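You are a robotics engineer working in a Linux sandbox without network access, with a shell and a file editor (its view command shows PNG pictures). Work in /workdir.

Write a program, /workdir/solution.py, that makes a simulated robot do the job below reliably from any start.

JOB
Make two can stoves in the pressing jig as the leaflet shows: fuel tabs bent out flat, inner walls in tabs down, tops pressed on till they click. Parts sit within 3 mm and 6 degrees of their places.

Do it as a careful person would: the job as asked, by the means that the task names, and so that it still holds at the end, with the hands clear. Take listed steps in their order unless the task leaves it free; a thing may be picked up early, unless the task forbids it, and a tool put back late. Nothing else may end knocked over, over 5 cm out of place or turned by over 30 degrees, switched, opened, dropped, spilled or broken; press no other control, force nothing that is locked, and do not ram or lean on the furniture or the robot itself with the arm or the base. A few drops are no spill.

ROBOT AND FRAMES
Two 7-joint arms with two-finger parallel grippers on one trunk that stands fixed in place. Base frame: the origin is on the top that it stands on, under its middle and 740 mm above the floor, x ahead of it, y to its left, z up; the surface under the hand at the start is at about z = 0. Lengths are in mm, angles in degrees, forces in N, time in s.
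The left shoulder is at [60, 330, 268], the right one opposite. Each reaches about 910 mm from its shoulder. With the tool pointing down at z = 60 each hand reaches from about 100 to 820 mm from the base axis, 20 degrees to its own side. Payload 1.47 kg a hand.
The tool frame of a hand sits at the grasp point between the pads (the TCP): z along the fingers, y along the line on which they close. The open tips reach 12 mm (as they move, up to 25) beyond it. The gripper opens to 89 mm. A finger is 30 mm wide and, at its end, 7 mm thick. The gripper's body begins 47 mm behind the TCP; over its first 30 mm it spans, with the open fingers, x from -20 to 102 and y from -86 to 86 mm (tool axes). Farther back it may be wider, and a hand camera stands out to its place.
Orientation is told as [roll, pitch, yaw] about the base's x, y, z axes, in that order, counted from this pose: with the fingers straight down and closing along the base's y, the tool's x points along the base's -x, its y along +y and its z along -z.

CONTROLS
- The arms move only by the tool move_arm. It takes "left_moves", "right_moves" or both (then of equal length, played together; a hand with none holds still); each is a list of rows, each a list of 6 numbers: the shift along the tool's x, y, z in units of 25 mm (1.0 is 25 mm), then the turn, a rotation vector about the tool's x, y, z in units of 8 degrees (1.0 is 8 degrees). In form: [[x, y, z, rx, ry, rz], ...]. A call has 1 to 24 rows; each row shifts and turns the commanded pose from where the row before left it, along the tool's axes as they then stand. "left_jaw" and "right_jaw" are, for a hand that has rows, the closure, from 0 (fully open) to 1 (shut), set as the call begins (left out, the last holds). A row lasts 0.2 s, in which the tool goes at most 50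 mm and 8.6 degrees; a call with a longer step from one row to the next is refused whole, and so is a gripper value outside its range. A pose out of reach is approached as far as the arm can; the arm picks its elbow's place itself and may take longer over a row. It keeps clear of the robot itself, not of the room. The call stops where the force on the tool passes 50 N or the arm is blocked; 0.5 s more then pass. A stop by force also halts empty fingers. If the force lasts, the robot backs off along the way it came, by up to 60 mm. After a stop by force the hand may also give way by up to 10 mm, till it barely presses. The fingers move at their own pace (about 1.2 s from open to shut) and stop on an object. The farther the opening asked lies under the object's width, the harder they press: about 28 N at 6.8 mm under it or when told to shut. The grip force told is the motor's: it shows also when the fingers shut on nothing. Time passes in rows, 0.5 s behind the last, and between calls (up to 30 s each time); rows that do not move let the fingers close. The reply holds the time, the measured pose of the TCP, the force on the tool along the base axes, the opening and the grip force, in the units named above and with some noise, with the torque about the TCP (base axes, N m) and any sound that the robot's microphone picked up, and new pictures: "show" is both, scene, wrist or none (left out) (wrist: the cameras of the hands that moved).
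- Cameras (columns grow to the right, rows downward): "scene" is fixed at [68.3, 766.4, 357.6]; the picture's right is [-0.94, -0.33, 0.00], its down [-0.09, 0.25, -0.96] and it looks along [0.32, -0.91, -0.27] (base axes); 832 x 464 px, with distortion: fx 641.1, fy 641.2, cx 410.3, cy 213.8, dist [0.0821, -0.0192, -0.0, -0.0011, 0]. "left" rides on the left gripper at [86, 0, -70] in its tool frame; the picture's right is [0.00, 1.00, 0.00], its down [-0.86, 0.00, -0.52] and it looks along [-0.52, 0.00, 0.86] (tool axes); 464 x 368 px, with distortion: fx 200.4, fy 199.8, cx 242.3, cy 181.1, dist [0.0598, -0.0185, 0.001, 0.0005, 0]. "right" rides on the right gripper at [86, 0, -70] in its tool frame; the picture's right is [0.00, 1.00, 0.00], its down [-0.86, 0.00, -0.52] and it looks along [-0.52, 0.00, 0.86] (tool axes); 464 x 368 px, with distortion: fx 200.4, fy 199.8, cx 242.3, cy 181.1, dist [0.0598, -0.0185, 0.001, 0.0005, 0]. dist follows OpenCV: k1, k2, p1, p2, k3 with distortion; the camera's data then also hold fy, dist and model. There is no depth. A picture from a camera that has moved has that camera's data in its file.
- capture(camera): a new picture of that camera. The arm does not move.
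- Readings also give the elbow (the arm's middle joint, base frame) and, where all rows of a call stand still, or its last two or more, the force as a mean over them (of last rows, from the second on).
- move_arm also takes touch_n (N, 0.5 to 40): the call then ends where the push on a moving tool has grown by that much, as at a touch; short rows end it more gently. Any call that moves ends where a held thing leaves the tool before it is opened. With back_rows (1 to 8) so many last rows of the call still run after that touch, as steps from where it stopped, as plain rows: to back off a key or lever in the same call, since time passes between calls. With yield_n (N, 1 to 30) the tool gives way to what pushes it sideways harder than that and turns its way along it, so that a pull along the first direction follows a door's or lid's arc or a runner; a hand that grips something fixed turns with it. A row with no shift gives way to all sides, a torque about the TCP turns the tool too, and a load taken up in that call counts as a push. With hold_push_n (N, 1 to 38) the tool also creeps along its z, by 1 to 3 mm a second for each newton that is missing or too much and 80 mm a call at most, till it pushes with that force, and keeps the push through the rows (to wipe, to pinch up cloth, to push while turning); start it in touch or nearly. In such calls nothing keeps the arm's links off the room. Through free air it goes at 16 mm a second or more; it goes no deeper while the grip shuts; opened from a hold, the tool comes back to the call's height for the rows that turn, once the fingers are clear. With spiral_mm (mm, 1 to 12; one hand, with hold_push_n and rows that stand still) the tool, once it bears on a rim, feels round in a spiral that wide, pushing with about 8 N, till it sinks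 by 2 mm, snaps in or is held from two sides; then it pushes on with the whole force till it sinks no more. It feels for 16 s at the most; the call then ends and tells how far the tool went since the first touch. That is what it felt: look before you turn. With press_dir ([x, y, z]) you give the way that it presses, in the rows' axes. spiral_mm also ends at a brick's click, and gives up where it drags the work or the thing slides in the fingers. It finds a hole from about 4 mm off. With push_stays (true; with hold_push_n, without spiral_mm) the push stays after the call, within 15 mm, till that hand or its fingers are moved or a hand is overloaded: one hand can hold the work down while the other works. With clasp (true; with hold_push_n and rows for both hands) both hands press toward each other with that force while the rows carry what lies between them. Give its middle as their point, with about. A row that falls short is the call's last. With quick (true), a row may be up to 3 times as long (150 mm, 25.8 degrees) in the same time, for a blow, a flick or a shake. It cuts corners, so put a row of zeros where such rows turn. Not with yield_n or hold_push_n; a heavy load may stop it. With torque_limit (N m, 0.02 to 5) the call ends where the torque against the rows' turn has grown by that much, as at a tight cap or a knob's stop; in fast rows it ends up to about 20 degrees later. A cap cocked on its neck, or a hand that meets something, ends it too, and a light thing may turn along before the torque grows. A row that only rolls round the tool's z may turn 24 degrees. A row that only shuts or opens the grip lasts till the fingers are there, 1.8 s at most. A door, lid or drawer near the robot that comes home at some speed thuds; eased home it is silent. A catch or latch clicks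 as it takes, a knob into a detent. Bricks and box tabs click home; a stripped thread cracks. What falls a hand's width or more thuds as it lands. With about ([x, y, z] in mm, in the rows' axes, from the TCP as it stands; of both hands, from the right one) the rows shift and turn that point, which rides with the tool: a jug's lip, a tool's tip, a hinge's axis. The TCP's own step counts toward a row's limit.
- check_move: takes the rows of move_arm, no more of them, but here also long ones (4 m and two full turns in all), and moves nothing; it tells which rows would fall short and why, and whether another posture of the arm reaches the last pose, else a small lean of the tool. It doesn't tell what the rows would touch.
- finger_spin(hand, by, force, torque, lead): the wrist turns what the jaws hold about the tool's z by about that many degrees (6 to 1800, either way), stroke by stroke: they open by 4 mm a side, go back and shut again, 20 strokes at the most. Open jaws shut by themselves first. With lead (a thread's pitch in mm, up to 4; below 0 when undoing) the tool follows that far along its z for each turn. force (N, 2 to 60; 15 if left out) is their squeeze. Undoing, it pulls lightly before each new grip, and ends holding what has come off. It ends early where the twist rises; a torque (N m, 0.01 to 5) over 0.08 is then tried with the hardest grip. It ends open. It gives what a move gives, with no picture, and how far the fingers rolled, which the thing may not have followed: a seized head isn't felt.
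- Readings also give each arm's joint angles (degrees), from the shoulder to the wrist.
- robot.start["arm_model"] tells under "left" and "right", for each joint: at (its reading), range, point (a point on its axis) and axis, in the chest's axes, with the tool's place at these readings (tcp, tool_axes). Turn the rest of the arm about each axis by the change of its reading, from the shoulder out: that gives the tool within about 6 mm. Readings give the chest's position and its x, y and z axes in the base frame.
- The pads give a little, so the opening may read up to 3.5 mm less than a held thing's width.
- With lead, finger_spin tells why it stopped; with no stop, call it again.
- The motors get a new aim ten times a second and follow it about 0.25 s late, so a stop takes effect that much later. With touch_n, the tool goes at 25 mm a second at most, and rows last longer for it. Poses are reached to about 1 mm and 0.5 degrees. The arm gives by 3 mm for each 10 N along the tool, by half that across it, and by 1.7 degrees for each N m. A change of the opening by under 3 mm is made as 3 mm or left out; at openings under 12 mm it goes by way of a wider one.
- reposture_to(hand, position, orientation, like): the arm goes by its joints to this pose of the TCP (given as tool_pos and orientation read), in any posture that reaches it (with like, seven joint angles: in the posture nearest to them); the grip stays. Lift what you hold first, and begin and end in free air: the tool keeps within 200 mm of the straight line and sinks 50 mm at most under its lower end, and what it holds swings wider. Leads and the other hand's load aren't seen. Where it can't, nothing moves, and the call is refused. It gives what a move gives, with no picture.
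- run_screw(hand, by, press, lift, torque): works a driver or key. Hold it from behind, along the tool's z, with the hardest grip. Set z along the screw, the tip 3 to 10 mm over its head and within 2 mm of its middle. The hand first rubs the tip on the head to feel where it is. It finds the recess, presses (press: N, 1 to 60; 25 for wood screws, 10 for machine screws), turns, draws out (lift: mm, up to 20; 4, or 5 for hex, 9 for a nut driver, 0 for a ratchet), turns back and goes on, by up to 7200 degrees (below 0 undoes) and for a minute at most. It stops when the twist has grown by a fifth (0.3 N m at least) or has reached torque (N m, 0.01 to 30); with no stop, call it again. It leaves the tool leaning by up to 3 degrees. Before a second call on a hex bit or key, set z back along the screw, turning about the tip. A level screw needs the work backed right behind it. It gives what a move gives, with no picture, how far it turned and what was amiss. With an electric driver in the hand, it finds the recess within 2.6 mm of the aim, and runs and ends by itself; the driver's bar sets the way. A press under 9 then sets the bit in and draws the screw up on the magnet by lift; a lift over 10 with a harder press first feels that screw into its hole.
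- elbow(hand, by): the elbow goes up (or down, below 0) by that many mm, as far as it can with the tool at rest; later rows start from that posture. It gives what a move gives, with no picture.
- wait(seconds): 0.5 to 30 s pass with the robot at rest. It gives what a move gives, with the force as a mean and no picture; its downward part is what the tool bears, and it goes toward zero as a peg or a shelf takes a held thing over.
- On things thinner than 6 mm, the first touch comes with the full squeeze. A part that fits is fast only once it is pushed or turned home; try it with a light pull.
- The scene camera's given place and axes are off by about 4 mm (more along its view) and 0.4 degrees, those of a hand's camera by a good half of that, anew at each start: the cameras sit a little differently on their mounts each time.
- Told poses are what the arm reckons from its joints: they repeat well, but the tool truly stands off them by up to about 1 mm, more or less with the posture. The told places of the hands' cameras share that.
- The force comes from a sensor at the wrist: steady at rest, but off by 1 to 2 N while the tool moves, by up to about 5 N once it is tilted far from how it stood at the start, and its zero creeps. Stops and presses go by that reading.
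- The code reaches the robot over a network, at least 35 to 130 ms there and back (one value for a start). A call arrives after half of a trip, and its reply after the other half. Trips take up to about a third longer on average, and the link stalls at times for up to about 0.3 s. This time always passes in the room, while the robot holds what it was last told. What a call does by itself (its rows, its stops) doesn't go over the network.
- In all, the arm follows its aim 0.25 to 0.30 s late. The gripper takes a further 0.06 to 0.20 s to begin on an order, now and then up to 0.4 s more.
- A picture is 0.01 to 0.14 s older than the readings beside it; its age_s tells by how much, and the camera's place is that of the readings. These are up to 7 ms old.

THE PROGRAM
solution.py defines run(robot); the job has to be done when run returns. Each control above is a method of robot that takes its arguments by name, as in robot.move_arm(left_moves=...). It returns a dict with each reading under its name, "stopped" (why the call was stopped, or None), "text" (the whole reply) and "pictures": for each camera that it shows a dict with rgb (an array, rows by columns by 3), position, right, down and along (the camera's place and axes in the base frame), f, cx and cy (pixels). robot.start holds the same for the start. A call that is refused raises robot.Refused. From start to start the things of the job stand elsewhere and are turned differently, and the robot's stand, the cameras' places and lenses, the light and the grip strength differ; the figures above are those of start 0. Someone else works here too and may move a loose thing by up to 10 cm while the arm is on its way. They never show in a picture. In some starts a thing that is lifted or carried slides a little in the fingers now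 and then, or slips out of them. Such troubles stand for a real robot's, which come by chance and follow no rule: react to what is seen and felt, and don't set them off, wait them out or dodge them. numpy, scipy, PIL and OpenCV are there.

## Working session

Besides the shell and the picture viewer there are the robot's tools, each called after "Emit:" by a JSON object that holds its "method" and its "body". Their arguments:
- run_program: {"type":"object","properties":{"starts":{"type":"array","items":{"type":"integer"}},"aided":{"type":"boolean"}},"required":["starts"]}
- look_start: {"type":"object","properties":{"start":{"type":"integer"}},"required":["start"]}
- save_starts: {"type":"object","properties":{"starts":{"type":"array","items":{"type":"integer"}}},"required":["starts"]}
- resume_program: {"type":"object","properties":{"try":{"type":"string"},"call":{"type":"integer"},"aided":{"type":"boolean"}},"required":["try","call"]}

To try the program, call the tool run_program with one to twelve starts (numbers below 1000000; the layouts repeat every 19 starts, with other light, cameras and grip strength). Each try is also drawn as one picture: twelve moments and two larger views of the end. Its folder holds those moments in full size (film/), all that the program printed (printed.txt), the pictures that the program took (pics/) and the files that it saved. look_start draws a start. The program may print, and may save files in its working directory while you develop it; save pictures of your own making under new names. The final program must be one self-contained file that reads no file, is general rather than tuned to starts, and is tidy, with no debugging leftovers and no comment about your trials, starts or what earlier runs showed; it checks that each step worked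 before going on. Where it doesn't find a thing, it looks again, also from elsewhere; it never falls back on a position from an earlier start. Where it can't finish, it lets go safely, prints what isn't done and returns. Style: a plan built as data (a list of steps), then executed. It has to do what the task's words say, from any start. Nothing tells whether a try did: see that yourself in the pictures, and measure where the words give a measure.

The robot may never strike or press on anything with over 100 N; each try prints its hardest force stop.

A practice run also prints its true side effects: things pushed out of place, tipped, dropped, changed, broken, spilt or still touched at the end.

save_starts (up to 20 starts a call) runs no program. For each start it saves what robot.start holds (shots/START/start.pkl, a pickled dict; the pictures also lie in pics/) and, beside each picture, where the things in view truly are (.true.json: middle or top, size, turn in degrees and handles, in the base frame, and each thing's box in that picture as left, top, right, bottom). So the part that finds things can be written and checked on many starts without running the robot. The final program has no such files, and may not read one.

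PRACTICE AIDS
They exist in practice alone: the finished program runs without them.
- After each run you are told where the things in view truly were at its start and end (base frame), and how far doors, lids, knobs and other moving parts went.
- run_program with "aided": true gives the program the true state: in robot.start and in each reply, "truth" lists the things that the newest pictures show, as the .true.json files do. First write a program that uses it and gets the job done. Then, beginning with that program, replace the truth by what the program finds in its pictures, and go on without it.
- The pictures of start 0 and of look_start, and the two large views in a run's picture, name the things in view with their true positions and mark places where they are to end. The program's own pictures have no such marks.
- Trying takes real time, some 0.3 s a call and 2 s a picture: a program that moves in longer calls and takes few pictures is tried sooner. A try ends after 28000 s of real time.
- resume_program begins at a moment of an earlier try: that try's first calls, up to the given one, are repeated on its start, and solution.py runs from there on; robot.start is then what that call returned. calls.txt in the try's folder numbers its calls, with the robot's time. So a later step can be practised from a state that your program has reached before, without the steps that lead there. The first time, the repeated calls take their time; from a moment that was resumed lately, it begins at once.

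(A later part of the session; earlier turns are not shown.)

Emit:
{"method": "run_program", "body": {"starts": [4,7,8,0,3,5,10,13,33,34,37,31], "aided": true}}

```text
start 4: the program ran to its end; ended at 2479 s after 1818 calls; force stops 0; side effects: none; picture: runs/035_start4/film.png
truly, at the start (base frame, mm): green can bottom middle [442.0, -112.0, 23.0], turned 80.0 degrees; green inner wall middle [209.0, 252.0, 27.0], turned 16.0 degrees; yellow can bottom middle [441.0, 137.0, 23.0], turned 67.0 degrees; yellow inner wall middle [194.0, -169.0, 27.0], turned -66.0 degrees; green can top middle [311.0, 379.0, 27.0], turned -54.0 degrees; yellow can top middle [335.0, -255.0, 27.0], turned -90.0 degrees; pressing jig middle [335.0, 45.0, 24.0], turned -90.0 degrees; checked dish towel middle [636.0, 502.0, 24.0], its own corners [[645.0, 370.0, 1.0], [587.0, 469.0, 1.0], [707.0, 618.0, 1.0], [689.0, 461.0, 14.0]], 19% lying open; stove leaflet middle [604.0, 52.0, 133.0], turned -89.0 degrees; stove making board middle [335.0, 45.0, 15.0], turned -90.0 degrees
truly, at the end (base frame, mm): green can bottom middle [314.0, 111.0, 43.0], turned 112.0 degrees; yellow can bottom middle [316.0, -21.0, 43.0], turned 54.0 degrees; yellow inner wall middle [316.0, -21.0, 48.0], turned -172.0 degrees; green can top middle [314.0, 111.0, 57.0], turned -129.0 degrees; yellow can top middle [316.0, -21.0, 57.0], turned -90.0 degrees; green camp t-shirt middle [596.0, -385.0, 35.0], its own corners (two of the hem, then the upper outer ends) [[677.0, -390.0, 2.0], [601.0, -408.0, 1.0], [580.0, -286.0, 1.0], [657.0, -458.0, 3.0]], the middle of its top edge [504.0, -333.0, 2.0], 17% lying open; checked dish towel middle [636.0, 502.0, 24.0],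 its own corners [[645.0, 370.0, 1.0], [587.0, 469.0, 1.0], [707.0, 618.0, 1.0], [689.0, 461.0, 14.0]], 19% lying open; cooker leaflet middle [529.0, 955.0, 243.0], turned -90.0 degrees
truly, parts that move: one dot green fuel tab turns from 0 (shut) to 90 (open) degrees: 25 at the start, 25 to 92.7 on the way, 92.7 at the end; two dot green fuel tab turns from 0 (shut) to 90 (open) degrees: 25 at the start, 25 to 88.1 on the way, 88.1 at the end; two dot yellow fuel tab turns from 0 (shut) to 90 (open) degrees: 25 at the start, 24.7 to 92.6 on the way, 92.6 at the end; one dot yellow fuel tab turns from 0 (shut) to 90 (open) degrees: 25 at the start, 25 to 87.7 on the way, 87.7 at the end; three dot green fuel tab turns from 0 (shut) to 90 (open) degrees: 25 at the start, 25 to 92.5 on the way, 92.5 at the end; three dot yellow fuel tab turns from 0 (shut) to 90 (open) degrees: 25 at the start, 25 to 88.5 on the way, 88.5 at the end
Trouble at 'turn the green wall tabs down': the green wall slipped out of the fingers
Trouble at 'bend tab 3 of the green wall flat': the wall's rim did not meet the jig where it should
Trouble at 'turn the yellow wall tabs down': the yellow wall slipped out of the fingers
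Trouble at 'turn the yellow wall tabs down': the yellow wall lay in a narrow place and had to be moved
Trouble at 'bend tab 3 of the yellow wall flat': the wall's rim did not meet the jig where it should

start 7: the program ran to its end; ended at 2183 s after 1534 calls; force stops 0; side effects: none; picture: runs/035_start7/film.png
truly, at the start (base frame, mm): green can bottom middle [432.0, -252.0, 23.0], turned 152.0 degrees; green inner wall middle [265.0, 135.0, 27.0], turned 90.0 degrees; yellow can bottom middle [365.0, 143.0, 23.0], turned -78.0 degrees; yellow inner wall middle [265.0, -245.0, 27.0], turned 90.0 degrees; green can top middle [347.0, 357.0, 18.0], turned 166.0 degrees; yellow can top middle [335.0, -355.0, 27.0], turned -90.0 degrees; two dot green fuel tab middle [287.0, 132.0, 42.0], turned to 25.0 degrees (shut 0.0, open 90.0); three dot green fuel tab middle [257.0, 155.0, 42.0], turned to 25.0 degrees (shut 0.0, open 90.0); pressing jig middle [335.0, -55.0, 24.0], turned -90.0 degrees; stove making board middle [335.0, -55.0, 15.0], turned -90.0 degrees; stove leaflet middle [609.0, -98.0, 133.0], turned -91.0 degrees; one dot yellow fuel tab middle [251.0, -262.0, 42.0], turned to 25.0 degrees (shut 0.0, open 90.0)
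truly, at the end (base frame, mm): green can bottom middle [322.0, 11.0, 43.0], turned -134.0 degrees; green inner wall middle [323.0, 10.0, 48.0], turned 50.0 degrees; yellow can bottom middle [323.0, -121.0, 43.0], turned -80.0 degrees; yellow inner wall middle [322.0, -121.0, 48.0], turned 82.0 degrees; green can top middle [322.0, 11.0, 57.0], turned 60.0 degrees; green camp t-shirt middle [596.0, -485.0, 35.0], its own corners (two of the hem, then the upper outer ends) [[677.0, -490.0, 2.0], [601.0, -508.0, 1.0], [580.0, -386.0, 1.0], [657.0, -558.0, 3.0]], the middle of its top edge [504.0, -433.0, 2.0], 17% lying open; checked dish towel middle [636.0, 402.0, 24.0], its own corners [[645.0, 270.0, 1.0], [587.0, 369.0, 1.0], [707.0, 518.0, 1.0], [689.0, 361.0, 14.0]], 19% lying open
truly, parts that move: two dot green fuel tab turns from 0 (shut) to 90 (open) degrees: 25 at the start, 25 to 87.4 on the way, 87.4 at the end; three dot green fuel tab turns from 0 (shut) to 90 (open) degrees: 25 at the start, 25 to 88 on the way, 88 at the end; one dot yellow fuel tab turns from 0 (shut) to 90 (open) degrees: 25 at the start, 25 to 92.6 on the way, 92.6 at the end; one dot green fuel tab turns from 0 (shut) to 90 (open) degrees: 25 at the start, 25 to 92 on the way, 92 at the end; three dot yellow fuel tab turns from 0 (shut) to 90 (open) degrees: 25 at the start, 25 to 88.3 on the way, 88.3 at the end; two dot yellow fuel tab turns from 0 (shut) to 90 (open) degrees: 25 at the start, 25 to 92.7 on the way, 92.7 at the end
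Trouble at 'turn the yellow wall tabs down': the yellow wall slipped out of the fingers
Trouble at 'put the yellow wall into its bottom': the yellow wall slipped out of the fingers

start 8: the program ran to its end; ended at 2128 s after 1538 calls; force stops 0; side effects: none; picture: runs/035_start8/film.png
truly, at the start (base frame, mm): green can bottom middle [425.0, -152.0, 23.0], turned -113.0 degrees; green inner wall middle [265.0, 235.0, 27.0], turned 90.0 degrees; yellow can bottom middle [421.0, 255.0, 23.0], turned 176.0 degrees; yellow inner wall middle [176.0, -152.0, 25.0], turned 116.0 degrees; green can top middle [303.0, 411.0, 27.0], turned 98.0 degrees; yellow can top middle [335.0, -255.0, 27.0], turned -90.0 degrees; two dot green fuel tab middle [287.0, 232.0, 42.0], turned to 25.0 degrees (shut 0.0, open 90.0); one dot green fuel tab middle [251.0, 218.0, 42.0], turned to 25.0 degrees (shut 0.0, open 90.0); stove leaflet middle [611.0, 123.0, 133.0], turned -90.0 degrees; pressing jig middle [335.0, 45.0, 24.0], turned -90.0 degrees; stove making board middle [335.0, 45.0, 15.0], turned -90.0 degrees; checked dish towel middle [636.0, 502.0, 24.0], its own corners [[645.0, 370.0, 1.0], [587.0, 469.0, 1.0], [707.0, 618.0, 1.0], [689.0, 461.0, 14.0]], 19% lying open
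truly, at the end (base frame, mm): green can bottom middle [322.0, 111.0, 43.0], turned -112.0 degrees; yellow can bottom middle [322.0, -21.0, 43.0], turned 146.0 degrees; yellow inner wall middle [323.0, -21.0, 48.0], turned -9.0 degrees; green can top middle [322.0, 111.0, 57.0], turned 68.0 degrees; yellow can top middle [322.0, -21.0, 57.0], turned -45.0 degrees; green camp t-shirt middle [596.0, -385.0, 35.0], its own corners (two of the hem, then the upper outer ends) [[677.0, -390.0, 2.0], [601.0, -408.0, 1.0], [580.0, -286.0, 1.0], [657.0, -458.0, 3.0]], the middle of its top edge [504.0, -333.0, 2.0], 17% lying open; checked dish towel middle [636.0, 502.0, 24.0], its own corners [[645.0, 370.0, 1.0], [587.0, 469.0, 1.0], [707.0, 618.0, 1.0], [689.0, 461.0, 14.0]], 19% lying open
truly, parts that move: two dot green fuel tab turns from 0 (shut) to 90 (open) degrees: 25 at the start, 25 to 92.5 on the way, 92.5 at the end; one dot green fuel tab turns from 0 (shut) to 90 (open) degrees: 25 at the start, 25 to 89.6 on the way, 89.6 at the end; three dot green fuel tab turns from 0 (shut) to 90 (open) degrees: 25 at the start, 25 to 87.3 on the way, 87.2 at the end; three dot yellow fuel tab turns from 0 (shut) to 90 (open) degrees: 25 at the start, 25 to 89.1 on the way, 89.1 at the end; two dot yellow fuel tab turns from 0 (shut) to 90 (open) degrees: 25 at the start, 25 to 92.3 on the way, 92.3 at the end; one dot yellow fuel tab turns from 0 (shut) to 90 (open) degrees: 25 at the start, 25 to 89.4 on the way, 89.4 at the end
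Trouble at 'bend tab 1 of the yellow wall flat': the yellow wall slipped out of the fingers
Trouble at 'put the yellow top on': the yellow top slipped out of the fingers

start 0: the program ran to its end; ended at 2445 s after 1743 calls; force stops 0; side effects: none; picture: runs/035_start0/film.png
truly, at the start (base frame, mm): green can bottom middle [449.0, -75.0, 23.0], turned -59.0 degrees; green inner wall middle [201.0, 151.0, 27.0], turned -97.0 degrees; yellow can bottom middle [443.0, 27.0, 23.0], turned 94.0 degrees; yellow inner wall middle [170.0, -256.0, 23.0], turned 69.0 degrees; green can top middle [352.0, 288.0, 27.0], turned -124.0 degrees; yellow can top middle [335.0, -355.0, 27.0], turned -90.0 degrees; pressing jig middle [335.0, -55.0, 24.0], turned -90.0 degrees; stove making board middle [335.0, -55.0, 15.0], turned -90.0 degrees; stove leaflet middle [610.0, -55.0, 133.0], turned -90.0 degrees; three dot green fuel tab middle [206.0, 130.0, 42.0], turned to 25.0 degrees (shut 0.0, open 90.0); checked dish towel middle [636.0, 402.0, 24.0], its own corners [[645.0, 270.0, 1.0], [587.0, 369.0, 1.0], [707.0, 518.0, 1.0], [688.0, 362.0, 14.0]], 19% lying open
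truly, at the end (base frame, mm): green can bottom middle [319.0, 11.0, 43.0], turned -61.0 degrees; green inner wall middle [319.0, 12.0, 48.0], turned -175.0 degrees; yellow can bottom middle [317.0, -121.0, 43.0], turned 80.0 degrees; yellow inner wall middle [317.0, -120.0, 48.0], turned 20.0 degrees; green can top middle [319.0, 11.0, 57.0], turned -139.0 degrees; yellow can top middle [317.0, -121.0, 57.0], turned -75.0 degrees; green camp t-shirt middle [596.0, -485.0, 35.0], its own corners (two of the hem, then the upper outer ends) [[677.0, -489.0, 2.0], [601.0, -508.0, 1.0], [580.0, -386.0, 1.0], [657.0, -558.0, 3.0]], the middle of its top edge [504.0, -432.0, 2.0], 17% lying open; checked dish towel middle [636.0, 402.0, 24.0], its own corners [[645.0, 270.0, 1.0], [587.0, 369.0, 1.0], [707.0, 518.0, 1.0], [688.0, 362.0, 14.0]], 19% lying open
truly, parts that move: three dot green fuel tab turns from 0 (shut) to 90 (open) degrees: 25 at the start, 25 to 92.5 on the way, 92.5 at the end; two dot green fuel tab turns from 0 (shut) to 90 (open) degrees: 25 at the start, 25 to 89.2 on the way, 89.2 at the end; one dot yellow fuel tab turns from 0 (shut) to 90 (open) degrees: 25 at the start, 25 to 92.6 on the way, 92.6 at the end; one dot green fuel tab turns from 0 (shut) to 90 (open) degrees: 25 at the start, 25 to 92.5 on the way, 92.5 at the end; three dot yellow fuel tab turns from 0 (shut) to 90 (open) degrees: 25 at the start, 25 to 88.2 on the way, 88.2 at the end; two dot yellow fuel tab turns from 0 (shut) to 90 (open) degrees: 25 at the start, 25 to 92.6 on the way, 92.6 at the end
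Trouble at 'turn the yellow wall tabs down': the yellow wall slipped out of the fingers
Trouble at 'bend tab 2 of the yellow wall flat': the yellow wall slipped out of the fingers

start 3: the program ran to its end; ended at 2472 s after 1729 calls; force stops 0; side effects: none; picture: runs/035_start3/film.png
truly, at the start (base frame, mm): green can bottom middle [444.0, -125.0, 23.0], turned -154.0 degrees; green inner wall middle [200.0, 156.0, 27.0], turned -91.0 degrees; yellow can bottom middle [395.0, 145.0, 23.0], turned -90.0 degrees; yellow inner wall middle [172.0, -252.0, 24.0], turned 93.0 degrees; green can top middle [325.0, 300.0, 27.0], turned 159.0 degrees; yellow can top middle [335.0, -355.0, 27.0], turned -90.0 degrees; pressing jig middle [335.0, -55.0, 24.0], turned -90.0 degrees; one dot green fuel tab middle [214.0, 173.0, 42.0], turned to 25.0 degrees (shut 0.0, open 90.0); stove making board middle [335.0, -55.0, 15.0], turned -90.0 degrees; three dot green fuel tab middle [208.0, 136.0, 42.0], turned to 25.0 degrees (shut 0.0, open 90.0); stove leaflet middle [610.0, -44.0, 133.0], turned -91.0 degrees; checked dish towel middle [636.0, 402.0, 24.0], its own corners [[645.0, 270.0, 1.0], [587.0, 369.0, 1.0], [707.0, 518.0, 1.0], [688.0, 362.0, 14.0]], 19% lying open; one dot yellow fuel tab middle [155.0, -270.0, 34.0], turned to 25.0 degrees (shut 0.0, open 90.0)
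truly, at the end (base frame, mm): green can bottom middle [322.0, 11.0, 43.0], turned -153.0 degrees; green inner wall middle [322.0, 11.0, 48.0], turned 98.0 degrees; yellow can bottom middle [324.0, -121.0, 43.0], turned -88.0 degrees; yellow inner wall middle [324.0, -120.0, 48.0], turned 65.0 degrees; green can top middle [322.0, 11.0, 57.0], turned 84.0 degrees; yellow can top middle [324.0, -121.0, 57.0], turned -89.0 degrees; green camp t-shirt middle [596.0, -485.0, 35.0], its own corners (two of the hem, then the upper outer ends) [[677.0, -489.0, 2.0], [601.0, -508.0, 1.0], [580.0, -386.0, 1.0], [657.0, -558.0, 3.0]], the middle of its top edge [504.0, -432.0, 2.0], 17% lying open
truly, parts that move: one dot green fuel tab turns from 0 (shut) to 90 (open) degrees: 25 at the start, 25 to 92.3 on the way, 92.3 at the end; three dot green fuel tab turns from 0 (shut) to 90 (open) degrees: 25 at the start, 25 to 88.3 on the way, 88.3 at the end; one dot yellow fuel tab turns from 0 (shut) to 90 (open) degrees: 25 at the start, 25 to 87.4 on the way, 87.4 at the end; two dot green fuel tab turns from 0 (shut) to 90 (open) degrees: 25 at the start, 25 to 92.3 on the way, 92.3 at the end; three dot yellow fuel tab turns from 0 (shut) to 90 (open) degrees: 25 at the start, 25 to 88.6 on the way, 88.6 at the end; two dot yellow fuel tab turns from 0 (shut) to 90 (open) degrees: 25 at the start, 25 to 92.6 on the way, 92.6 at the end
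Trouble at 'seat the yellow bottom in its well': the yellow bottom slipped out of the fingers
Trouble at 'bend tab 1 of the green wall flat': the green wall slipped out of the fingers

start 5: the program ran to its end; ended at 2175 s after 1556 calls; force stops 0; side effects: none; picture: runs/035_start5/film.png
truly, at the start (base frame, mm): green can bottom middle [398.0, -53.0, 23.0], turned 162.0 degrees; green inner wall middle [150.0, 186.0, 27.0], turned -72.0 degrees; yellow can bottom middle [319.0, 171.0, 23.0], turned -14.0 degrees; yellow inner wall middle [125.0, -198.0, 24.0], turned 132.0 degrees; green can top middle [264.0, 321.0, 27.0], turned 37.0 degrees; yellow can top middle [285.0, -305.0, 27.0], turned -90.0 degrees; stove leaflet middle [555.0, -37.0, 133.0], turned -88.0 degrees; pressing jig middle [285.0, -5.0, 24.0], turned -90.0 degrees; stove making board middle [285.0, -5.0, 15.0], turned -90.0 degrees; three dot green fuel tab middle [164.0, 169.0, 42.0], turned to 25.0 degrees (shut 0.0, open 90.0); checked dish towel middle [586.0, 452.0, 24.0], its own corners [[595.0, 320.0, 1.0], [537.0, 419.0, 1.0], [657.0, 568.0, 1.0], [638.0, 411.0, 14.0]], 19% lying open; one dot yellow fuel tab middle [122.0, -220.0, 39.0], turned to 25.0 degrees (shut 0.0, open 90.0)
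truly, at the end (base frame, mm): green can bottom middle [273.0, 61.0, 43.0], turned 163.0 degrees; yellow can bottom middle [275.0, -70.0, 43.0], turned -72.0 degrees; yellow inner wall middle [274.0, -71.0, 48.0], turned -20.0 degrees; green can top middle [273.0, 61.0, 57.0], turned 19.0 degrees; yellow can top middle [275.0, -70.0, 57.0], turned -90.0 degrees; green camp t-shirt middle [546.0, -435.0, 35.0], its own corners (two of the hem, then the upper outer ends) [[627.0, -439.0, 2.0], [551.0, -458.0, 1.0], [530.0, -336.0, 1.0], [607.0, -508.0, 3.0]], the middle of its top edge [454.0, -383.0, 2.0], 17% lying open; checked dish towel middle [586.0, 452.0, 24.0], its own corners [[595.0, 320.0, 1.0], [537.0, 419.0, 1.0], [657.0, 568.0, 1.0], [638.0, 411.0, 14.0]], 19% lying open
truly, parts that move: three dot green fuel tab turns from 0 (shut) to 90 (open) degrees: 25 at the start, 25 to 92.2 on the way, 92.2 at the end; one dot yellow fuel tab turns from 0 (shut) to 90 (open) degrees: 25 at the start, 25 to 87.8 on the way, 87.8 at the end; two dot green fuel tab turns from 0 (shut) to 90 (open) degrees: 25 at the start, 25 to 92 on the way, 92 at the end; three dot yellow fuel tab turns from 0 (shut) to 90 (open) degrees: 25 at the start, 25 to 92.3 on the way, 92.3 at the end; two dot yellow fuel tab turns from 0 (shut) to 90 (open) degrees: 25 at the start, 25 to 88 on the way, 88 at the end; one dot green fuel tab turns from 0 (shut) to 90 (open) degrees: 25 at the start, 25 to 92.3 on the way, 92.3 at the end
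Trouble at 'turn the green wall tabs down': the green wall slipped out of the fingers
Trouble at 'put the green top on': the green top slipped out of the fingers

start 10: the program ran to its end; ended at 2132 s after 1502 calls; force stops 0; side effects: none; picture: runs/035_start10/film.png
truly, at the start (base frame, mm): green can bottom middle [329.0, -285.0, 23.0], turned -141.0 degrees; green inner wall middle [125.0, 84.0, 24.0], turned 61.0 degrees; yellow can bottom middle [380.0, 111.0, 23.0], turned 70.0 degrees; yellow inner wall middle [215.0, -295.0, 27.0], turned 90.0 degrees; green can top middle [261.0, 289.0, 22.0], turned -129.0 degrees; yellow can top middle [285.0, -405.0, 27.0], turned -90.0 degrees; pressing jig middle [285.0, -105.0, 24.0], turned -90.0 degrees; stove leaflet middle [564.0, -177.0, 133.0], turned -91.0 degrees; stove making board middle [285.0, -105.0, 15.0], turned -90.0 degrees; one dot yellow fuel tab middle [201.0, -312.0, 42.0], turned to 25.0 degrees (shut 0.0, open 90.0); checked dish towel middle [586.0, 352.0, 24.0], its own corners [[595.0, 220.0, 1.0], [537.0, 319.0, 1.0], [657.0, 468.0, 1.0], [639.0, 311.0, 14.0]], 19% lying open
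truly, at the end (base frame, mm): green can bottom middle [276.0, -41.0, 43.0], turned -81.0 degrees; yellow can bottom middle [276.0, -171.0, 43.0], turned 70.0 degrees; yellow inner wall middle [277.0, -172.0, 48.0], turned 37.0 degrees; green can top middle [276.0, -41.0, 57.0], turned 171.0 degrees; yellow can top middle [276.0, -171.0, 57.0], turned -15.0 degrees; green camp t-shirt middle [546.0, -535.0, 35.0], its own corners (two of the hem, then the upper outer ends) [[627.0, -540.0, 2.0], [551.0, -558.0, 1.0], [530.0, -436.0, 1.0], [607.0, -608.0, 3.0]], the middle of its top edge [454.0, -483.0, 2.0], 17% lying open; checked dish towel middle [586.0, 352.0, 24.0], its own corners [[595.0, 220.0, 1.0], [537.0, 319.0, 1.0], [657.0, 468.0, 1.0], [639.0, 311.0, 14.0]], 19% lying open; cooker leaflet middle [479.0, 805.0, 243.0], turned -90.0 degrees
truly, parts that move: one dot yellow fuel tab turns from 0 (shut) to 90 (open) degrees: 25 at the start, 25 to 92.8 on the way, 92.8 at the end; two dot green fuel tab turns from 0 (shut) to 90 (open) degrees: 25 at the start, 25 to 92.4 on the way, 92.4 at the end; one dot green fuel tab turns from 0 (shut) to 90 (open) degrees: 25 at the start, 25 to 88.6 on the way, 88.6 at the end; three dot green fuel tab turns from 0 (shut) to 90 (open) degrees: 25 at the start, 25 to 89.1 on the way, 89.1 at the end; three dot yellow fuel tab turns from 0 (shut) to 90 (open) degrees: 25 at the start, 25 to 92.7 on the way, 92.7 at the end; two dot yellow fuel tab turns from 0 (shut) to 90 (open) degrees: 25 at the start, 25 to 88.5 on the way, 88.5 at the end
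Trouble at 'turn the yellow wall tabs down': the yellow wall slipped out of the fingers
Trouble at 'put the green wall into its bottom': the green wall slipped out of the fingers

start 13: the program ran to its end; ended at 2106 s after 1512 calls; force stops 0; side effects: none; picture: runs/035_start13/film.png
truly, at the start (base frame, mm): green can bottom middle [436.0, -218.0, 23.0], turned 87.0 degrees; green inner wall middle [228.0, 99.0, 27.0], turned 26.0 degrees; yellow can bottom middle [358.0, 88.0, 23.0], turned 139.0 degrees; yellow inner wall middle [265.0, -295.0, 27.0], turned 90.0 degrees; green can top middle [362.0, 285.0, 23.0], turned -173.0 degrees; yellow can top middle [335.0, -405.0, 27.0], turned -90.0 degrees; pressing jig middle [335.0, -105.0, 24.0], turned -90.0 degrees; three dot green fuel tab middle [243.0, 115.0, 42.0], turned to 25.0 degrees (shut 0.0, open 90.0); stove making board middle [335.0, -105.0, 15.0], turned -90.0 degrees; one dot green fuel tab middle [207.0, 104.0, 42.0], turned to 25.0 degrees (shut 0.0, open 90.0); one dot yellow fuel tab middle [252.0, -312.0, 42.0], turned to 25.0 degrees (shut 0.0, open 90.0); stove leaflet middle [610.0, -74.0, 133.0], turned -92.0 degrees; checked dish towel middle [636.0, 352.0, 24.0], its own corners [[645.0, 220.0, 1.0], [587.0, 319.0, 1.0], [707.0, 468.0, 1.0], [688.0, 312.0, 14.0]], 19% lying open
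truly, at the end (base frame, mm): green can bottom middle [322.0, -41.0, 43.0], turned 97.0 degrees; green inner wall middle [322.0, -41.0, 48.0], turned 171.0 degrees; yellow can bottom middle [320.0, -171.0, 43.0], turned 79.0 degrees; yellow inner wall middle [319.0, -171.0, 48.0], turned 35.0 degrees; green can top middle [322.0, -41.0, 57.0], turned 171.0 degrees; yellow can top middle [320.0, -171.0, 57.0], turned -30.0 degrees; green camp t-shirt middle [596.0, -535.0, 35.0], its own corners (two of the hem, then the upper outer ends) [[677.0, -539.0, 2.0], [601.0, -558.0, 1.0], [580.0, -436.0, 1.0], [657.0, -608.0, 3.0]], the middle of its top edge [504.0, -482.0, 2.0], 17% lying open; checked dish towel middle [636.0, 352.0, 24.0], its own corners [[645.0, 220.0, 1.0], [587.0, 319.0, 1.0], [707.0, 468.0, 1.0], [688.0, 312.0, 14.0]], 19% lying open; cooker leaflet middle [528.0, 805.0, 243.0], turned -90.0 degrees
truly, parts that move: three dot green fuel tab turns from 0 (shut) to 90 (open) degrees: 25 at the start, 25 to 92 on the way, 92 at the end; one dot green fuel tab turns from 0 (shut) to 90 (open) degrees: 25 at the start, 25 to 92.6 on the way, 92.6 at the end; one dot yellow fuel tab turns from 0 (shut) to 90 (open) degrees: 25 at the start, 25 to 88.3 on the way, 88.3 at the end; two dot green fuel tab turns from 0 (shut) to 90 (open) degrees: 25 at the start, 25 to 92.3 on the way, 92.3 at the end; three dot yellow fuel tab turns from 0 (shut) to 90 (open) degrees: 25 at the start, 25 to 92.4 on the way, 92.4 at the end; two dot yellow fuel tab turns from 0 (shut) to 90 (open) degrees: 25 at the start, 25 to 88.7 on the way, 88.7 at the end
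Trouble at 'seat the green bottom in its well': the green bottom slipped out of the fingers
Trouble at 'put the yellow top on': the yellow top slipped out of the fingers

start 33: the program ran to its end; ended at 2081 s after 1446 calls; force stops 0; side effects: none; picture: runs/035_start33/film.png
truly, at the start (base frame, mm): green can bottom middle [377.0, -244.0, 23.0], turned -90.0 degrees; green inner wall middle [165.0, 152.0, 23.0], turned 20.0 degrees; yellow can bottom middle [445.0, -30.0, 23.0], turned 155.0 degrees; yellow inner wall middle [205.0, -247.0, 27.0], turned -142.0 degrees; green can top middle [349.0, 230.0, 27.0], turned -136.0 degrees; yellow can top middle [335.0, -355.0, 27.0], turned -90.0 degrees; pressing jig middle [335.0, -55.0, 24.0], turned -90.0 degrees; three dot yellow fuel tab middle [194.0, -266.0, 42.0], turned to 25.0 degrees (shut 0.0, open 90.0); stove making board middle [335.0, -55.0, 15.0], turned -90.0 degrees; two dot green fuel tab middle [165.0, 131.0, 38.0], turned to 25.0 degrees (shut 0.0, open 90.0); stove leaflet middle [608.0, -62.0, 133.0], turned -88.0 degrees
truly, at the end (base frame, mm): green can bottom middle [325.0, 11.0, 43.0], turned -31.0 degrees; green inner wall middle [325.0, 11.0, 48.0], turned 93.0 degrees; yellow can bottom middle [324.0, -120.0, 43.0], turned 153.0 degrees; yellow inner wall middle [323.0, -121.0, 48.0], turned -71.0 degrees; green can top middle [325.0, 11.0, 57.0], turned -136.0 degrees; yellow can top middle [324.0, -120.0, 57.0], turned -60.0 degrees; green camp t-shirt middle [596.0, -485.0, 35.0], its own corners (two of the hem, then the upper outer ends) [[677.0, -490.0, 2.0], [601.0, -508.0, 1.0], [580.0, -386.0, 1.0], [657.0, -558.0, 3.0]], the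 middle of its top edge [504.0, -433.0, 2.0], 17% lying open; checked dish towel middle [636.0, 402.0, 24.0], its own corners [[645.0, 270.0, 1.0], [587.0, 369.0, 1.0], [707.0, 518.0, 1.0], [689.0, 361.0, 14.0]], 19% lying open
truly, parts that move: three dot yellow fuel tab turns from 0 (shut) to 90 (open) degrees: 25 at the start, 25 to 89.3 on the way, 89.3 at the end; two dot green fuel tab turns from 0 (shut) to 90 (open) degrees: 25 at the start, 25 to 92.6 on the way, 92.6 at the end; one dot green fuel tab turns from 0 (shut) to 90 (open) degrees: 25 at the start, 25 to 87.6 on the way, 87.6 at the end; two dot yellow fuel tab turns from 0 (shut) to 90 (open) degrees: 25 at the start, 25 to 92.3 on the way, 92.3 at the end; three dot green fuel tab turns from 0 (shut) to 90 (open) degrees: 25 at the start, 25 to 89.3 on the way, 89.3 at the end; one dot yellow fuel tab turns from 0 (shut) to 90 (open) degrees: 25 at the start, 25 to 87.8 on the way, 87.8 at the end
Trouble at 'bend tab 1 of the yellow wall flat': the yellow wall does not sit in the fingers as it should

start 34: the program ran to its end; ended at 1918 s after 1350 calls; force stops 0; side effects: none; picture: runs/035_start34/film.png
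truly, at the start (base frame, mm): green can bottom middle [358.0, -234.0, 23.0], turned -59.0 degrees; green inner wall middle [203.0, 120.0, 27.0], turned -29.0 degrees; yellow can bottom middle [340.0, 142.0, 23.0], turned 104.0 degrees; yellow inner wall middle [222.0, -242.0, 27.0], turned -144.0 degrees; green can top middle [353.0, 334.0, 23.0], turned 79.0 degrees; yellow can top middle [335.0, -355.0, 27.0], turned -90.0 degrees; stove leaflet middle [604.0, -82.0, 133.0], turned -91.0 degrees; pressing jig middle [335.0, -55.0, 24.0], turned -90.0 degrees; stove making board middle [335.0, -55.0, 15.0], turned -90.0 degrees; two dot green fuel tab middle [190.0, 103.0, 42.0], turned to 25.0 degrees (shut 0.0, open 90.0); green camp t-shirt middle [596.0, -485.0, 35.0], its own corners (two of the hem, then the upper outer ends) [[677.0, -490.0, 2.0], [601.0, -508.0, 1.0], [580.0, -386.0, 1.0], [657.0, -558.0, 3.0]], the middle of its top edge [504.0, -433.0, 2.0], 17% lying open
truly, at the end (base frame, mm): green can bottom middle [323.0, 11.0, 43.0], turned -16.0 degrees; yellow can bottom middle [322.0, -120.0, 43.0], turned 43.0 degrees; yellow inner wall middle [322.0, -120.0, 48.0], turned 36.0 degrees; green can top middle [323.0, 11.0, 57.0], turned -42.0 degrees; yellow can top middle [322.0, -120.0, 57.0], turned -15.0 degrees; green camp t-shirt middle [596.0, -485.0, 35.0], its own corners (two of the hem, then the upper outer ends) [[677.0, -490.0, 2.0], [601.0, -508.0, 1.0], [580.0, -386.0, 1.0], [657.0, -558.0, 3.0]], the middle of its top edge [504.0, -433.0, 2.0], 17% lying open; checked dish towel middle [636.0, 402.0, 24.0], its own corners [[645.0, 270.0, 1.0], [587.0, 369.0, 1.0], [707.0, 518.0, 1.0], [689.0, 361.0, 14.0]], 19% lying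 open; cooker leaflet middle [529.0, 855.0, 243.0], turned -90.0 degrees
truly, parts that move: two dot green fuel tab turns from 0 (shut) to 90 (open) degrees: 25 at the start, 25 to 88.4 on the way, 88.4 at the end; one dot green fuel tab turns from 0 (shut) to 90 (open) degrees: 25 at the start, 25 to 92.8 on the way, 92.8 at the end; three dot yellow fuel tab turns from 0 (shut) to 90 (open) degrees: 25 at the start, 25 to 88.2 on the way, 88.2 at the end; two dot yellow fuel tab turns from 0 (shut) to 90 (open) degrees: 25 at the start, 25 to 89.2 on the way, 89.2 at the end; three dot green fuel tab turns from 0 (shut) to 90 (open) degrees: 25 at the start, 25 to 92.1 on the way, 92.1 at the end; one dot yellow fuel tab turns from 0 (shut) to 90 (open) degrees: 25 at the start, 25 to 92.1 on the way, 92.1 at the end

start 37: the program ran to its end; ended at 2105 s after 1580 calls; force stops 0; side effects: none; picture: runs/035_start37/film.png
truly, at the start (base frame, mm): green can bottom middle [433.0, -143.0, 23.0], turned 9.0 degrees; green inner wall middle [265.0, 235.0, 27.0], turned 90.0 degrees; yellow can bottom middle [380.0, 228.0, 23.0], turned -44.0 degrees; yellow inner wall middle [265.0, -145.0, 27.0], turned 90.0 degrees; green can top middle [354.0, 362.0, 27.0], turned 41.0 degrees; yellow can top middle [335.0, -255.0, 27.0], turned -90.0 degrees; stove leaflet middle [609.0, 77.0, 133.0], turned -90.0 degrees; pressing jig middle [335.0, 45.0, 24.0], turned -90.0 degrees; stove making board middle [335.0, 45.0, 15.0], turned -90.0 degrees; one dot green fuel tab middle [251.0, 218.0, 42.0], turned to 25.0 degrees (shut 0.0, open 90.0)
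truly, at the end (base frame, mm): green can bottom middle [312.0, 111.0, 43.0], turned 56.0 degrees; yellow can bottom middle [316.0, -20.0, 43.0], turned -57.0 degrees; green can top middle [312.0, 111.0, 57.0], turned 39.0 degrees; yellow can top middle [316.0, -20.0, 57.0], turned -29.0 degrees; green camp t-shirt middle [596.0, -385.0, 35.0], its own corners (two of the hem, then the upper outer ends) [[677.0, -390.0, 2.0], [601.0, -408.0, 1.0], [580.0, -286.0, 1.0], [657.0, -458.0, 3.0]], the middle of its top edge [504.0, -333.0, 2.0], 17% lying open; checked dish towel middle [636.0, 502.0, 24.0], its own corners [[645.0, 370.0, 1.0], [587.0, 469.0, 1.0], [707.0, 618.0, 1.0], [689.0, 461.0, 14.0]], 19% lying open
truly, parts that move: one dot green fuel tab turns from 0 (shut) to 90 (open) degrees: 25 at the start, 25 to 88.8 on the way, 88.8 at the end; three dot green fuel tab turns from 0 (shut) to 90 (open) degrees: 25 at the start, 25 to 88 on the way, 88 at the end; two dot yellow fuel tab turns from 0 (shut) to 90 (open) degrees: 25 at the start, 25 to 92.4 on the way, 92.4 at the end; three dot yellow fuel tab turns from 0 (shut) to 90 (open) degrees: 25 at the start, 25 to 92.5 on the way, 92.5 at the end; one dot yellow fuel tab turns from 0 (shut) to 90 (open) degrees: 25 at the start, 25 to 87.9 on the way, 87.9 at the end; two dot green fuel tab turns from 0 (shut) to 90 (open) degrees: 25 at the start, 25 to 92.7 on the way, 92.7 at the end
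Trouble at 'bend tab 3 of the yellow wall flat': the wall's rim did not meet the jig where it should

start 31: the program ran to its end; ended at 2103 s after 1500 calls; force stops 1, the hardest at 50 N; side effects: none; picture: runs/035_start31/film.png
truly, at the start (base frame, mm): green can bottom middle [331.0, -137.0, 23.0], turned 175.0 degrees; green inner wall middle [214.0, 222.0, 27.0], turned -21.0 degrees; yellow can bottom middle [436.0, 86.0, 23.0], turned 85.0 degrees; yellow inner wall middle [226.0, -138.0, 27.0], turned 169.0 degrees; green can top middle [300.0, 364.0, 27.0], turned -32.0 degrees; yellow can top middle [335.0, -255.0, 27.0], turned -90.0 degrees; pressing jig middle [335.0, 45.0, 24.0], turned -90.0 degrees; stove leaflet middle [609.0, 14.0, 133.0], turned -89.0 degrees; stove making board middle [335.0, 45.0, 15.0], turned -90.0 degrees; one dot yellow fuel tab middle [240.0, -155.0, 42.0], turned to 25.0 degrees (shut 0.0, open 90.0); checked dish towel middle [636.0, 502.0, 24.0], its own corners [[645.0, 370.0, 1.0], [587.0, 469.0, 1.0], [707.0, 618.0, 1.0], [688.0, 462.0, 14.0]], 19% lying open
truly, at the end (base frame, mm): green can bottom middle [319.0, 111.0, 43.0], turned -124.0 degrees; yellow can bottom middle [323.0, -20.0, 43.0], turned 72.0 degrees; green can top middle [319.0, 111.0, 57.0], turned -106.0 degrees; yellow can top middle [323.0, -20.0, 57.0], turned -15.0 degrees; green camp t-shirt middle [596.0, -385.0, 35.0], its own corners (two of the hem, then the upper outer ends) [[677.0, -389.0, 2.0], [601.0, -408.0, 1.0], [580.0, -286.0, 1.0], [657.0, -458.0, 3.0]], the middle of its top edge [504.0, -332.0, 2.0], 17% lying open; checked dish towel middle [636.0, 502.0, 24.0], its own corners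 [[645.0, 370.0, 1.0], [587.0, 469.0, 1.0], [707.0, 618.0, 1.0], [688.0, 462.0, 14.0]], 19% lying open
truly, parts that move: one dot yellow fuel tab turns from 0 (shut) to 90 (open) degrees: 25 at the start, 25 to 92.8 on the way, 92.8 at the end; two dot green fuel tab turns from 0 (shut) to 90 (open) degrees: 25 at the start, 25 to 87.8 on the way, 87.8 at the end; one dot green fuel tab turns from 0 (shut) to 90 (open) degrees: 25 at the start, 25 to 88.7 on the way, 88.7 at the end; three dot yellow fuel tab turns from 0 (shut) to 90 (open) degrees: 25 at the start, 25 to 92.9 on the way, 92.9 at the end; two dot yellow fuel tab turns from 0 (shut) to 90 (open) degrees: 25 at the start, 25 to 88.7 on the way, 88.7 at the end; three dot green fuel tab turns from 0 (shut) to 90 (open) degrees: 25 at the start, 25 to 93 on the way, 93 at the end
Trouble at 'bend tab 1 of the yellow wall flat': the wall's rim did not meet the jig where it should
```

```bash
cd /workdir/dev && cp -r src src_035; for s in 31 37; do echo "### $s"; n=$(grep -m1 "TROUBLE the wall's rim" ../runs/035_start$s/log.txt | cut -d']' -f1 | tr -d '['); awk -F'[][]' -v n=$n '$2>=n-22 && $2<=n+7' ../runs/035_start$s/log.txt | grep -v "refit" | cut -c1-215; done
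```

```text
### 31
[796]    nudge [ 0.   0.  -1.2] at [417.8  45.3  62.6] F [-0.1  0.   0.2] M [-50.  10.  30.] [408.8  45.3  45.7]
[797]    nudge [-0.   0.  -1.2] at [418.4  45.4  62. ] F [0.  0.1 2.5] M [-40. 130.   0.] [409.3  45.4  45.1]
[797] rim 0.3
[798]    nudge [-0.1  0.  -1.5] at [418.8  45.1  61.7] F [0.4 1.4 6.1] M [-60. 280. -20.] [409.7  45.1  44.9]
[799]    nudge [ 0.1 -0.  -0.8] at [418.9  45.1  61.7] F [0.6 0.5 6.4] M [-80. 270.  20.] [409.8  45.   44.8]
[800]    nudge [ 0.2 -0.  -0.7] at [418.9  45.   61.6] F [0.3 0.7 8.1] M [-80. 330.  10.] [409.8  44.9  44.8]
[801]    nudge [ 0.  -0.  -0.1] at [419.   44.9  61.5] F [0.4 0.7 8. ] M [-60. 360. -10.] [409.9  44.9  44.7]
[802]    nudge [ 0.1 -0.  -0.2] at [419.1  44.9  61.5] F [0.3 0.8 8.1] M [-70. 360.   0.] [410.   44.8  44.7]
[803]    nudge [ 0.  -0.  -0.1] at [419.3  44.9  61.4] F [0.2 0.8 8.2] M [ 10. 340.   0.] [410.2  44.9  44.6]
[804]    nudge [ 0.  -0.  -0.1] at [419.   45.2  58.9] F [0.7 0.4 6. ] M [-50. 130.  10.] [410.   45.2  42. ]
[805]    nudge [-0.1  0.  -0.8] at [419.   45.3  58.7] F [ 1.3 -0.2  4.5] M [-60. 150.  20.] [410.   45.3  41.8]
[806]    nudge [ 0.1 -0.  -0.8] at [419.   45.   56.7] F [1.  0.5 3.5] M [-50. 190.   0.] [410.   45.   39.8]
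[807] over 2.1
[812]    nudge [ 0.   0.  -1.2] at [395.1  45.5  79. ] F [ 0.1 -0.1  0. ] M [  0. -10. -10.] [396.1  45.4  59.9]
[813]    nudge [ 0.  -0.  -1.2] at [395.3  45.4  76.9] F [ 0.2 -0.1  0.1] M [ 0. 10.  0.] [396.3  45.3  57.8]
[814]    nudge [ 0.  -0.  -1.2] at [395.1  45.5  76. ] F [ 0.2 -0.1 -0. ] M [ 10.  10. -10.] [396.1  45.4  56.9]
[815]    nudge [ 0.  -0.  -1.2] at [395.2  45.6  75.2] F [ 0.2 -0.1  0.1] M [ 20.   0. -10.] [396.2  45.5  56.1]
[816]    nudge [ 0.  -0.  -1.2] at [395.1  45.6  74.1] F [ 0.2 -0.1  0. ] M [ 10. -10.   0.] [396.1  45.5  55. ]
[817]    nudge [ 0.  -0.  -1.2] at [395.4  45.5  73. ] F [0.2 0.1 0.1] M [-30.  10. -10.] [396.4  45.4  53.9]
[818]    nudge [ 0.   0.  -1.2] at [395.3  45.6  72.1] F [ 0.3 -0.1  0.9] M [-20.  10.   0.] [396.3  45.5  53. ]
[818] TROUBLE the wall's rim did not meet the jig where it should
[823] pic with yellow wall at [389.5 255.2  52.2] tilt 180.0 | err [ -8.5 213.2  -5.8] true tilt 177 az err 44 tabs [25.0, 25.0, 50.8]
[823] SLID [ 2.5  0.  -4.6] 0.0deg yellow wall at [391.3 253.4  56.8] tilt 180.0 | err [ -6.7 211.4  -1.2] true tilt 177 az err 44 tabs [25.0, 25.0, 50.8]
[824] held over [389.4 255.1  34.2] last seen [398.0, 42.0, 58.0]
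[825]    nudge [ 0.   0.  -1.5] at [388.1 256.7  46.8] F [-0.2 -0.1 -0. ] M [-10. -30. -10.] [389.9 254.9  32.3]
### 37
[1013]    nudge [-0.  -0.  -0.8] at [396.2  51.   65.5] F [0.6 0.5 2.5] M [ 30. -90. -40.] [397.   46.3  50.7]
[1014]    nudge [-0.4 -0.  -0.8] at [396.   51.   65.6] F [2.3 0.4 2.5] M [   0. -160.  -30.] [396.9  46.2  50.9]
[1015]    nudge [-0.  -0.  -0.8] at [396.   50.9  65.5] F [2.  0.9 4.4] M [  30. -100.  -40.] [396.9  46.1  50.8]
[1016]    nudge [-0.  -0.  -0.8] at [396.1  50.7  65.5] F [1.3 1.6 6.6] M [ 40. -10. -60.] [396.9  45.9  50.8]
[1017]    nudge [-0.  -0.  -0.8] at [396.1  50.5  65.4] F [0.5 2.3 8.8] M [ 50.  60. -80.] [396.9  45.7  50.7]
[1018]    nudge [-0.4 -0.  -0.8] at [396.3  50.4  65.2] F [ 0.1  3.  10.6] M [ 50. 110. -90.] [397.1  45.6  50.5]
[1019]    nudge [-0.4 -0.  -0.8] at [396.3  50.1  65.2] F [ 0.   2.6 10.6] M [ 30. 110. -80.] [397.1  45.3  50.5]
[1020]    nudge [-0.4 -0.  -0.8] at [396.3  50.   65.1] F [ 0.8  1.9 11.9] M [ 10. 110. -70.] [397.1  45.2  50.4]
[1021]    nudge [-0.4 -0.  -0.8] at [396.3  49.9  65. ] F [ 0.4  2.5 13.8] M [ 30. 180. -80.] [397.1  45.1  50.3]
[1022]    nudge [-0.4 -0.  -0.8] at [396.   49.6  65.1] F [ 0.4  2.2 13.8] M [ 30. 180. -80.] [396.8  44.8  50.4]
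[1023]    nudge [-0.4 -0.  -0.8] at [395.9  49.5  65. ] F [ 1.2  3.  15.6] M [ 40. 200. -90.] [396.7  44.7  50.3]
[1024] press_tab over -2.9 rim -3.5 depth 4.4
[1029]    nudge [ 0.   0.  -1.2] at [393.7  51.7  74.4] F [ 0.  -0.1 -0. ] M [  40. -110.  -30.] [394.5  47.   59.6]
[1030]    nudge [ 0.  -0.  -1.2] at [394.   51.5  73. ] F [-0.  -0.1 -0. ] M [  30. -140.  -20.] [394.8  46.8  58.2]
[1031]    nudge [-0.  -0.  -1.2] at [393.8  51.3  71.9] F [-0.  -0.  -0.1] M [  10. -130.  -20.] [394.6  46.6  57.1]
[1032]    nudge [-0.  -0.  -1.2] at [393.7  51.2  71. ] F [-0.1 -0.1 -0.1] M [  20. -130.  -30.] [394.5  46.5  56.2]
[1033]    nudge [-0.  -0.  -1.2] at [393.8  51.3  69.8] F [-0.1 -0.1 -0.1] M [  30. -150.  -30.] [394.6  46.6  55. ]
[1034]    nudge [-0.  -0.  -1.2] at [393.7  51.5  68.9] F [-0.1 -0.2 -0. ] M [  40. -150.  -20.] [394.5  46.8  54.1]
[1035]    nudge [-0.  -0.  -1.2] at [393.8  51.4  66.8] F [ 0.2 -0.2  0. ] M [  40. -160.  -20.] [394.6  46.7  52. ]
[1035] TROUBLE the wall's rim did not meet the jig where it should
[1040] pic with yellow wall at [364.7 255.6  51.8] tilt 179.8 | err [-0.3  9.6 -3.2] true tilt 180 az err -2 tabs [87.9, 79.5, 92.4]
[1040] SLID [-8.5  0.  -3.6] 0.0deg yellow wall at [364.7 247.2  55.5] tilt 179.8 | err [-0.3  1.2  0.5] true tilt 180 az err -2 tabs [87.9, 79.5, 92.4]
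[1041] held over [363.9 256.2  34.1] last seen [364.0, 255.0, 33.0]
[1042]    nudge [ 0.   0.  -1.5] at [364.3 269.1  43.8] F [-0.1 -0.  -0.1] M [  20. -120.  -30.] [364.3 255.9  32.7]
```

```bash
cd /workdir/dev && for n in $(grep "TROUBLE the wall's rim" ../runs/035_start4/log.txt | cut -d']' -f1 | tr -d '['); do echo "### 4 $n"; awk -F'[][]' -v n=$n '$2>=n-14 && $2<=n+7' ../runs/035_start4/log.txt | grep -v "refit" | cut -c1-190; done; grep -h "STOP" ../runs/035_start*/log.txt | cut -c1-110 | sed 's/^\[[0-9]*\] //; s/row [0-9]*//' | cut -c1-75 | sort | uniq -c
```

```text
### 4 737
[723]    nudge [-0.   0.  -0.8] at [403.4  46.4  74.4] F [ 1.6 -0.8  4.5] M [-50. 130.  10.] [404.5  46.8  54.6]
[724]    nudge [-0.   0.  -0.8] at [403.4  46.5  74.3] F [ 1.  -0.5  6. ] M [-60. 190.  10.] [404.5  46.9  54.5]
[725]    nudge [-0.   0.  -0.8] at [403.6  47.   73.8] F [ 0.8 -0.5  6.3] M [-60. 180.  10.] [404.7  47.4  54. ]
[726]    nudge [-0.4  0.  -0.8] at [403.7  46.7  72.3] F [0.7 0.3 5.5] M [-30. 140.   0.] [404.8  47.1  52.5]
[727]    nudge [-0.4  0.  -0.8] at [403.6  46.8  71.6] F [ 1.  -0.5  5.1] M [-40. 150.  10.] [404.7  47.2  51.8]
[728]    nudge [-0.   0.  -0.8] at [403.6  47.   71.1] F [ 0.9 -0.4  5.4] M [-70. 160.  10.] [404.7  47.4  51.3]
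[729]    nudge [-0.4  0.  -0.8] at [403.5  47.   71.1] F [ 2.1 -0.5  5.8] M [-70. 130.  10.] [404.6  47.4  51.3]
[730]    nudge [-0.   0.  -0.8] at [403.5  47.1  71.1] F [ 1.6 -1.   7.5] M [-100.  170.   20.] [404.6  47.5  51.3]
[731]    nudge [-0.   0.  -0.8] at [403.5  47.   71.1] F [ 1.1 -0.2  8.8] M [-70. 200.   0.] [404.6  47.5  51.4]
[732]    nudge [-0.   0.  -0.8] at [403.6  47.1  70.9] F [ 0.7 -0.6 10.3] M [-90. 240.  10.] [404.7  47.5  51.1]
[733] press_tab over -0.3 rim -0.6 depth 6.4
[737] TROUBLE the wall's rim did not meet the jig where it should
[742] pic with green wall at [ 391.2 -164.4   52.5] tilt 179.8 | err [ 0.2  0.6 -0.5] true tilt 179 az err 0 tabs [92.7, 92.5, 87.7]
[743] held over [ 390.6 -164.4   33.8] last seen [391.0, -165.0, 34.0]
[744]    nudge [ 0.   0.  -1.5] at [ 390.2 -164.8   52.1] F [-0.2 -0.   0.1] M [-30.   0.  10.] [ 390.4 -164.6   32.9]
### 4 1334
[1320]    nudge [-0.  -0.  -0.8] at [393.3  44.4  74.2] F [2.4 0.9 2.9] M [130.  50. -30.] [394.4  44.2  55. ]
[1321]    nudge [-0.  -0.  -0.8] at [393.4  44.3  74.1] F [2.  0.5 3.2] M [ 80. 120.   0.] [394.5  44.   54.9]
[1322]    nudge [-0.  -0.  -0.8] at [393.3  44.2  74. ] F [1.4 0.6 5.5] M [110. 140. -20.] [394.4  43.9  54.8]
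[1323]    nudge [-0.  -0.  -0.8] at [393.3  44.1  74. ] F [1.5 0.4 5.5] M [120. 140. -20.] [394.4  43.8  54.8]
[1324]    nudge [-0.  -0.  -0.8] at [393.7  43.8  72.6] F [0.4 0.3 5.3] M [100. 160.   0.] [394.7  43.5  53.4]
[1325]    nudge [-0.4 -0.  -0.8] at [393.5  43.7  72.4] F [1.4 0.6 5.2] M [100. 120. -10.] [394.6  43.4  53.2]
[1326]    nudge [-0.  -0.  -0.8] at [393.5  43.7  70.9] F [1.6 0.5 5.1] M [ 90. 120. -10.] [394.6  43.4  51.7]
[1327]    nudge [-0.  -0.  -0.8] at [393.5  43.7  70.5] F [ 1.5 -0.4  6.1] M [ 70. 170.   0.] [394.6  43.4  51.3]
[1328]    nudge [-0.  -0.  -0.8] at [393.5  43.7  70.5] F [1.1 0.8 7. ] M [120. 200. -30.] [394.6  43.4  51.3]
[1329]    nudge [-0.  -0.  -0.8] at [393.5  43.6  70.4] F [0.5 0.5 9. ] M [110. 240. -10.] [394.5  43.3  51.2]
[1330] press_tab over -0.3 rim -0.8 depth 6.1
[1334] TROUBLE the wall's rim did not meet the jig where it should
[1339] pic with yellow wall at [361.7 255.   52.6] tilt 179.9 | err [-0.3  0.  -0.4] true tilt 179 az err -1 tabs [87.7, 88.2, 92.6]
[1340] held over [361.2 255.1  33.8] last seen [361.0, 255.0, 34.0]
[1341]    nudge [ 0.   0.  -1.5] at [361.7 255.4  51.7] F [ 0.1 -0.1 -0. ] M [100.  80.   0.] [361.7 255.2  32.7]
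      1 STOP move_arm stopped in  (left hand): the force on the tool changed by as 
      1 STOP move_arm stopped in  (right hand): the force on the tool passed its li
```

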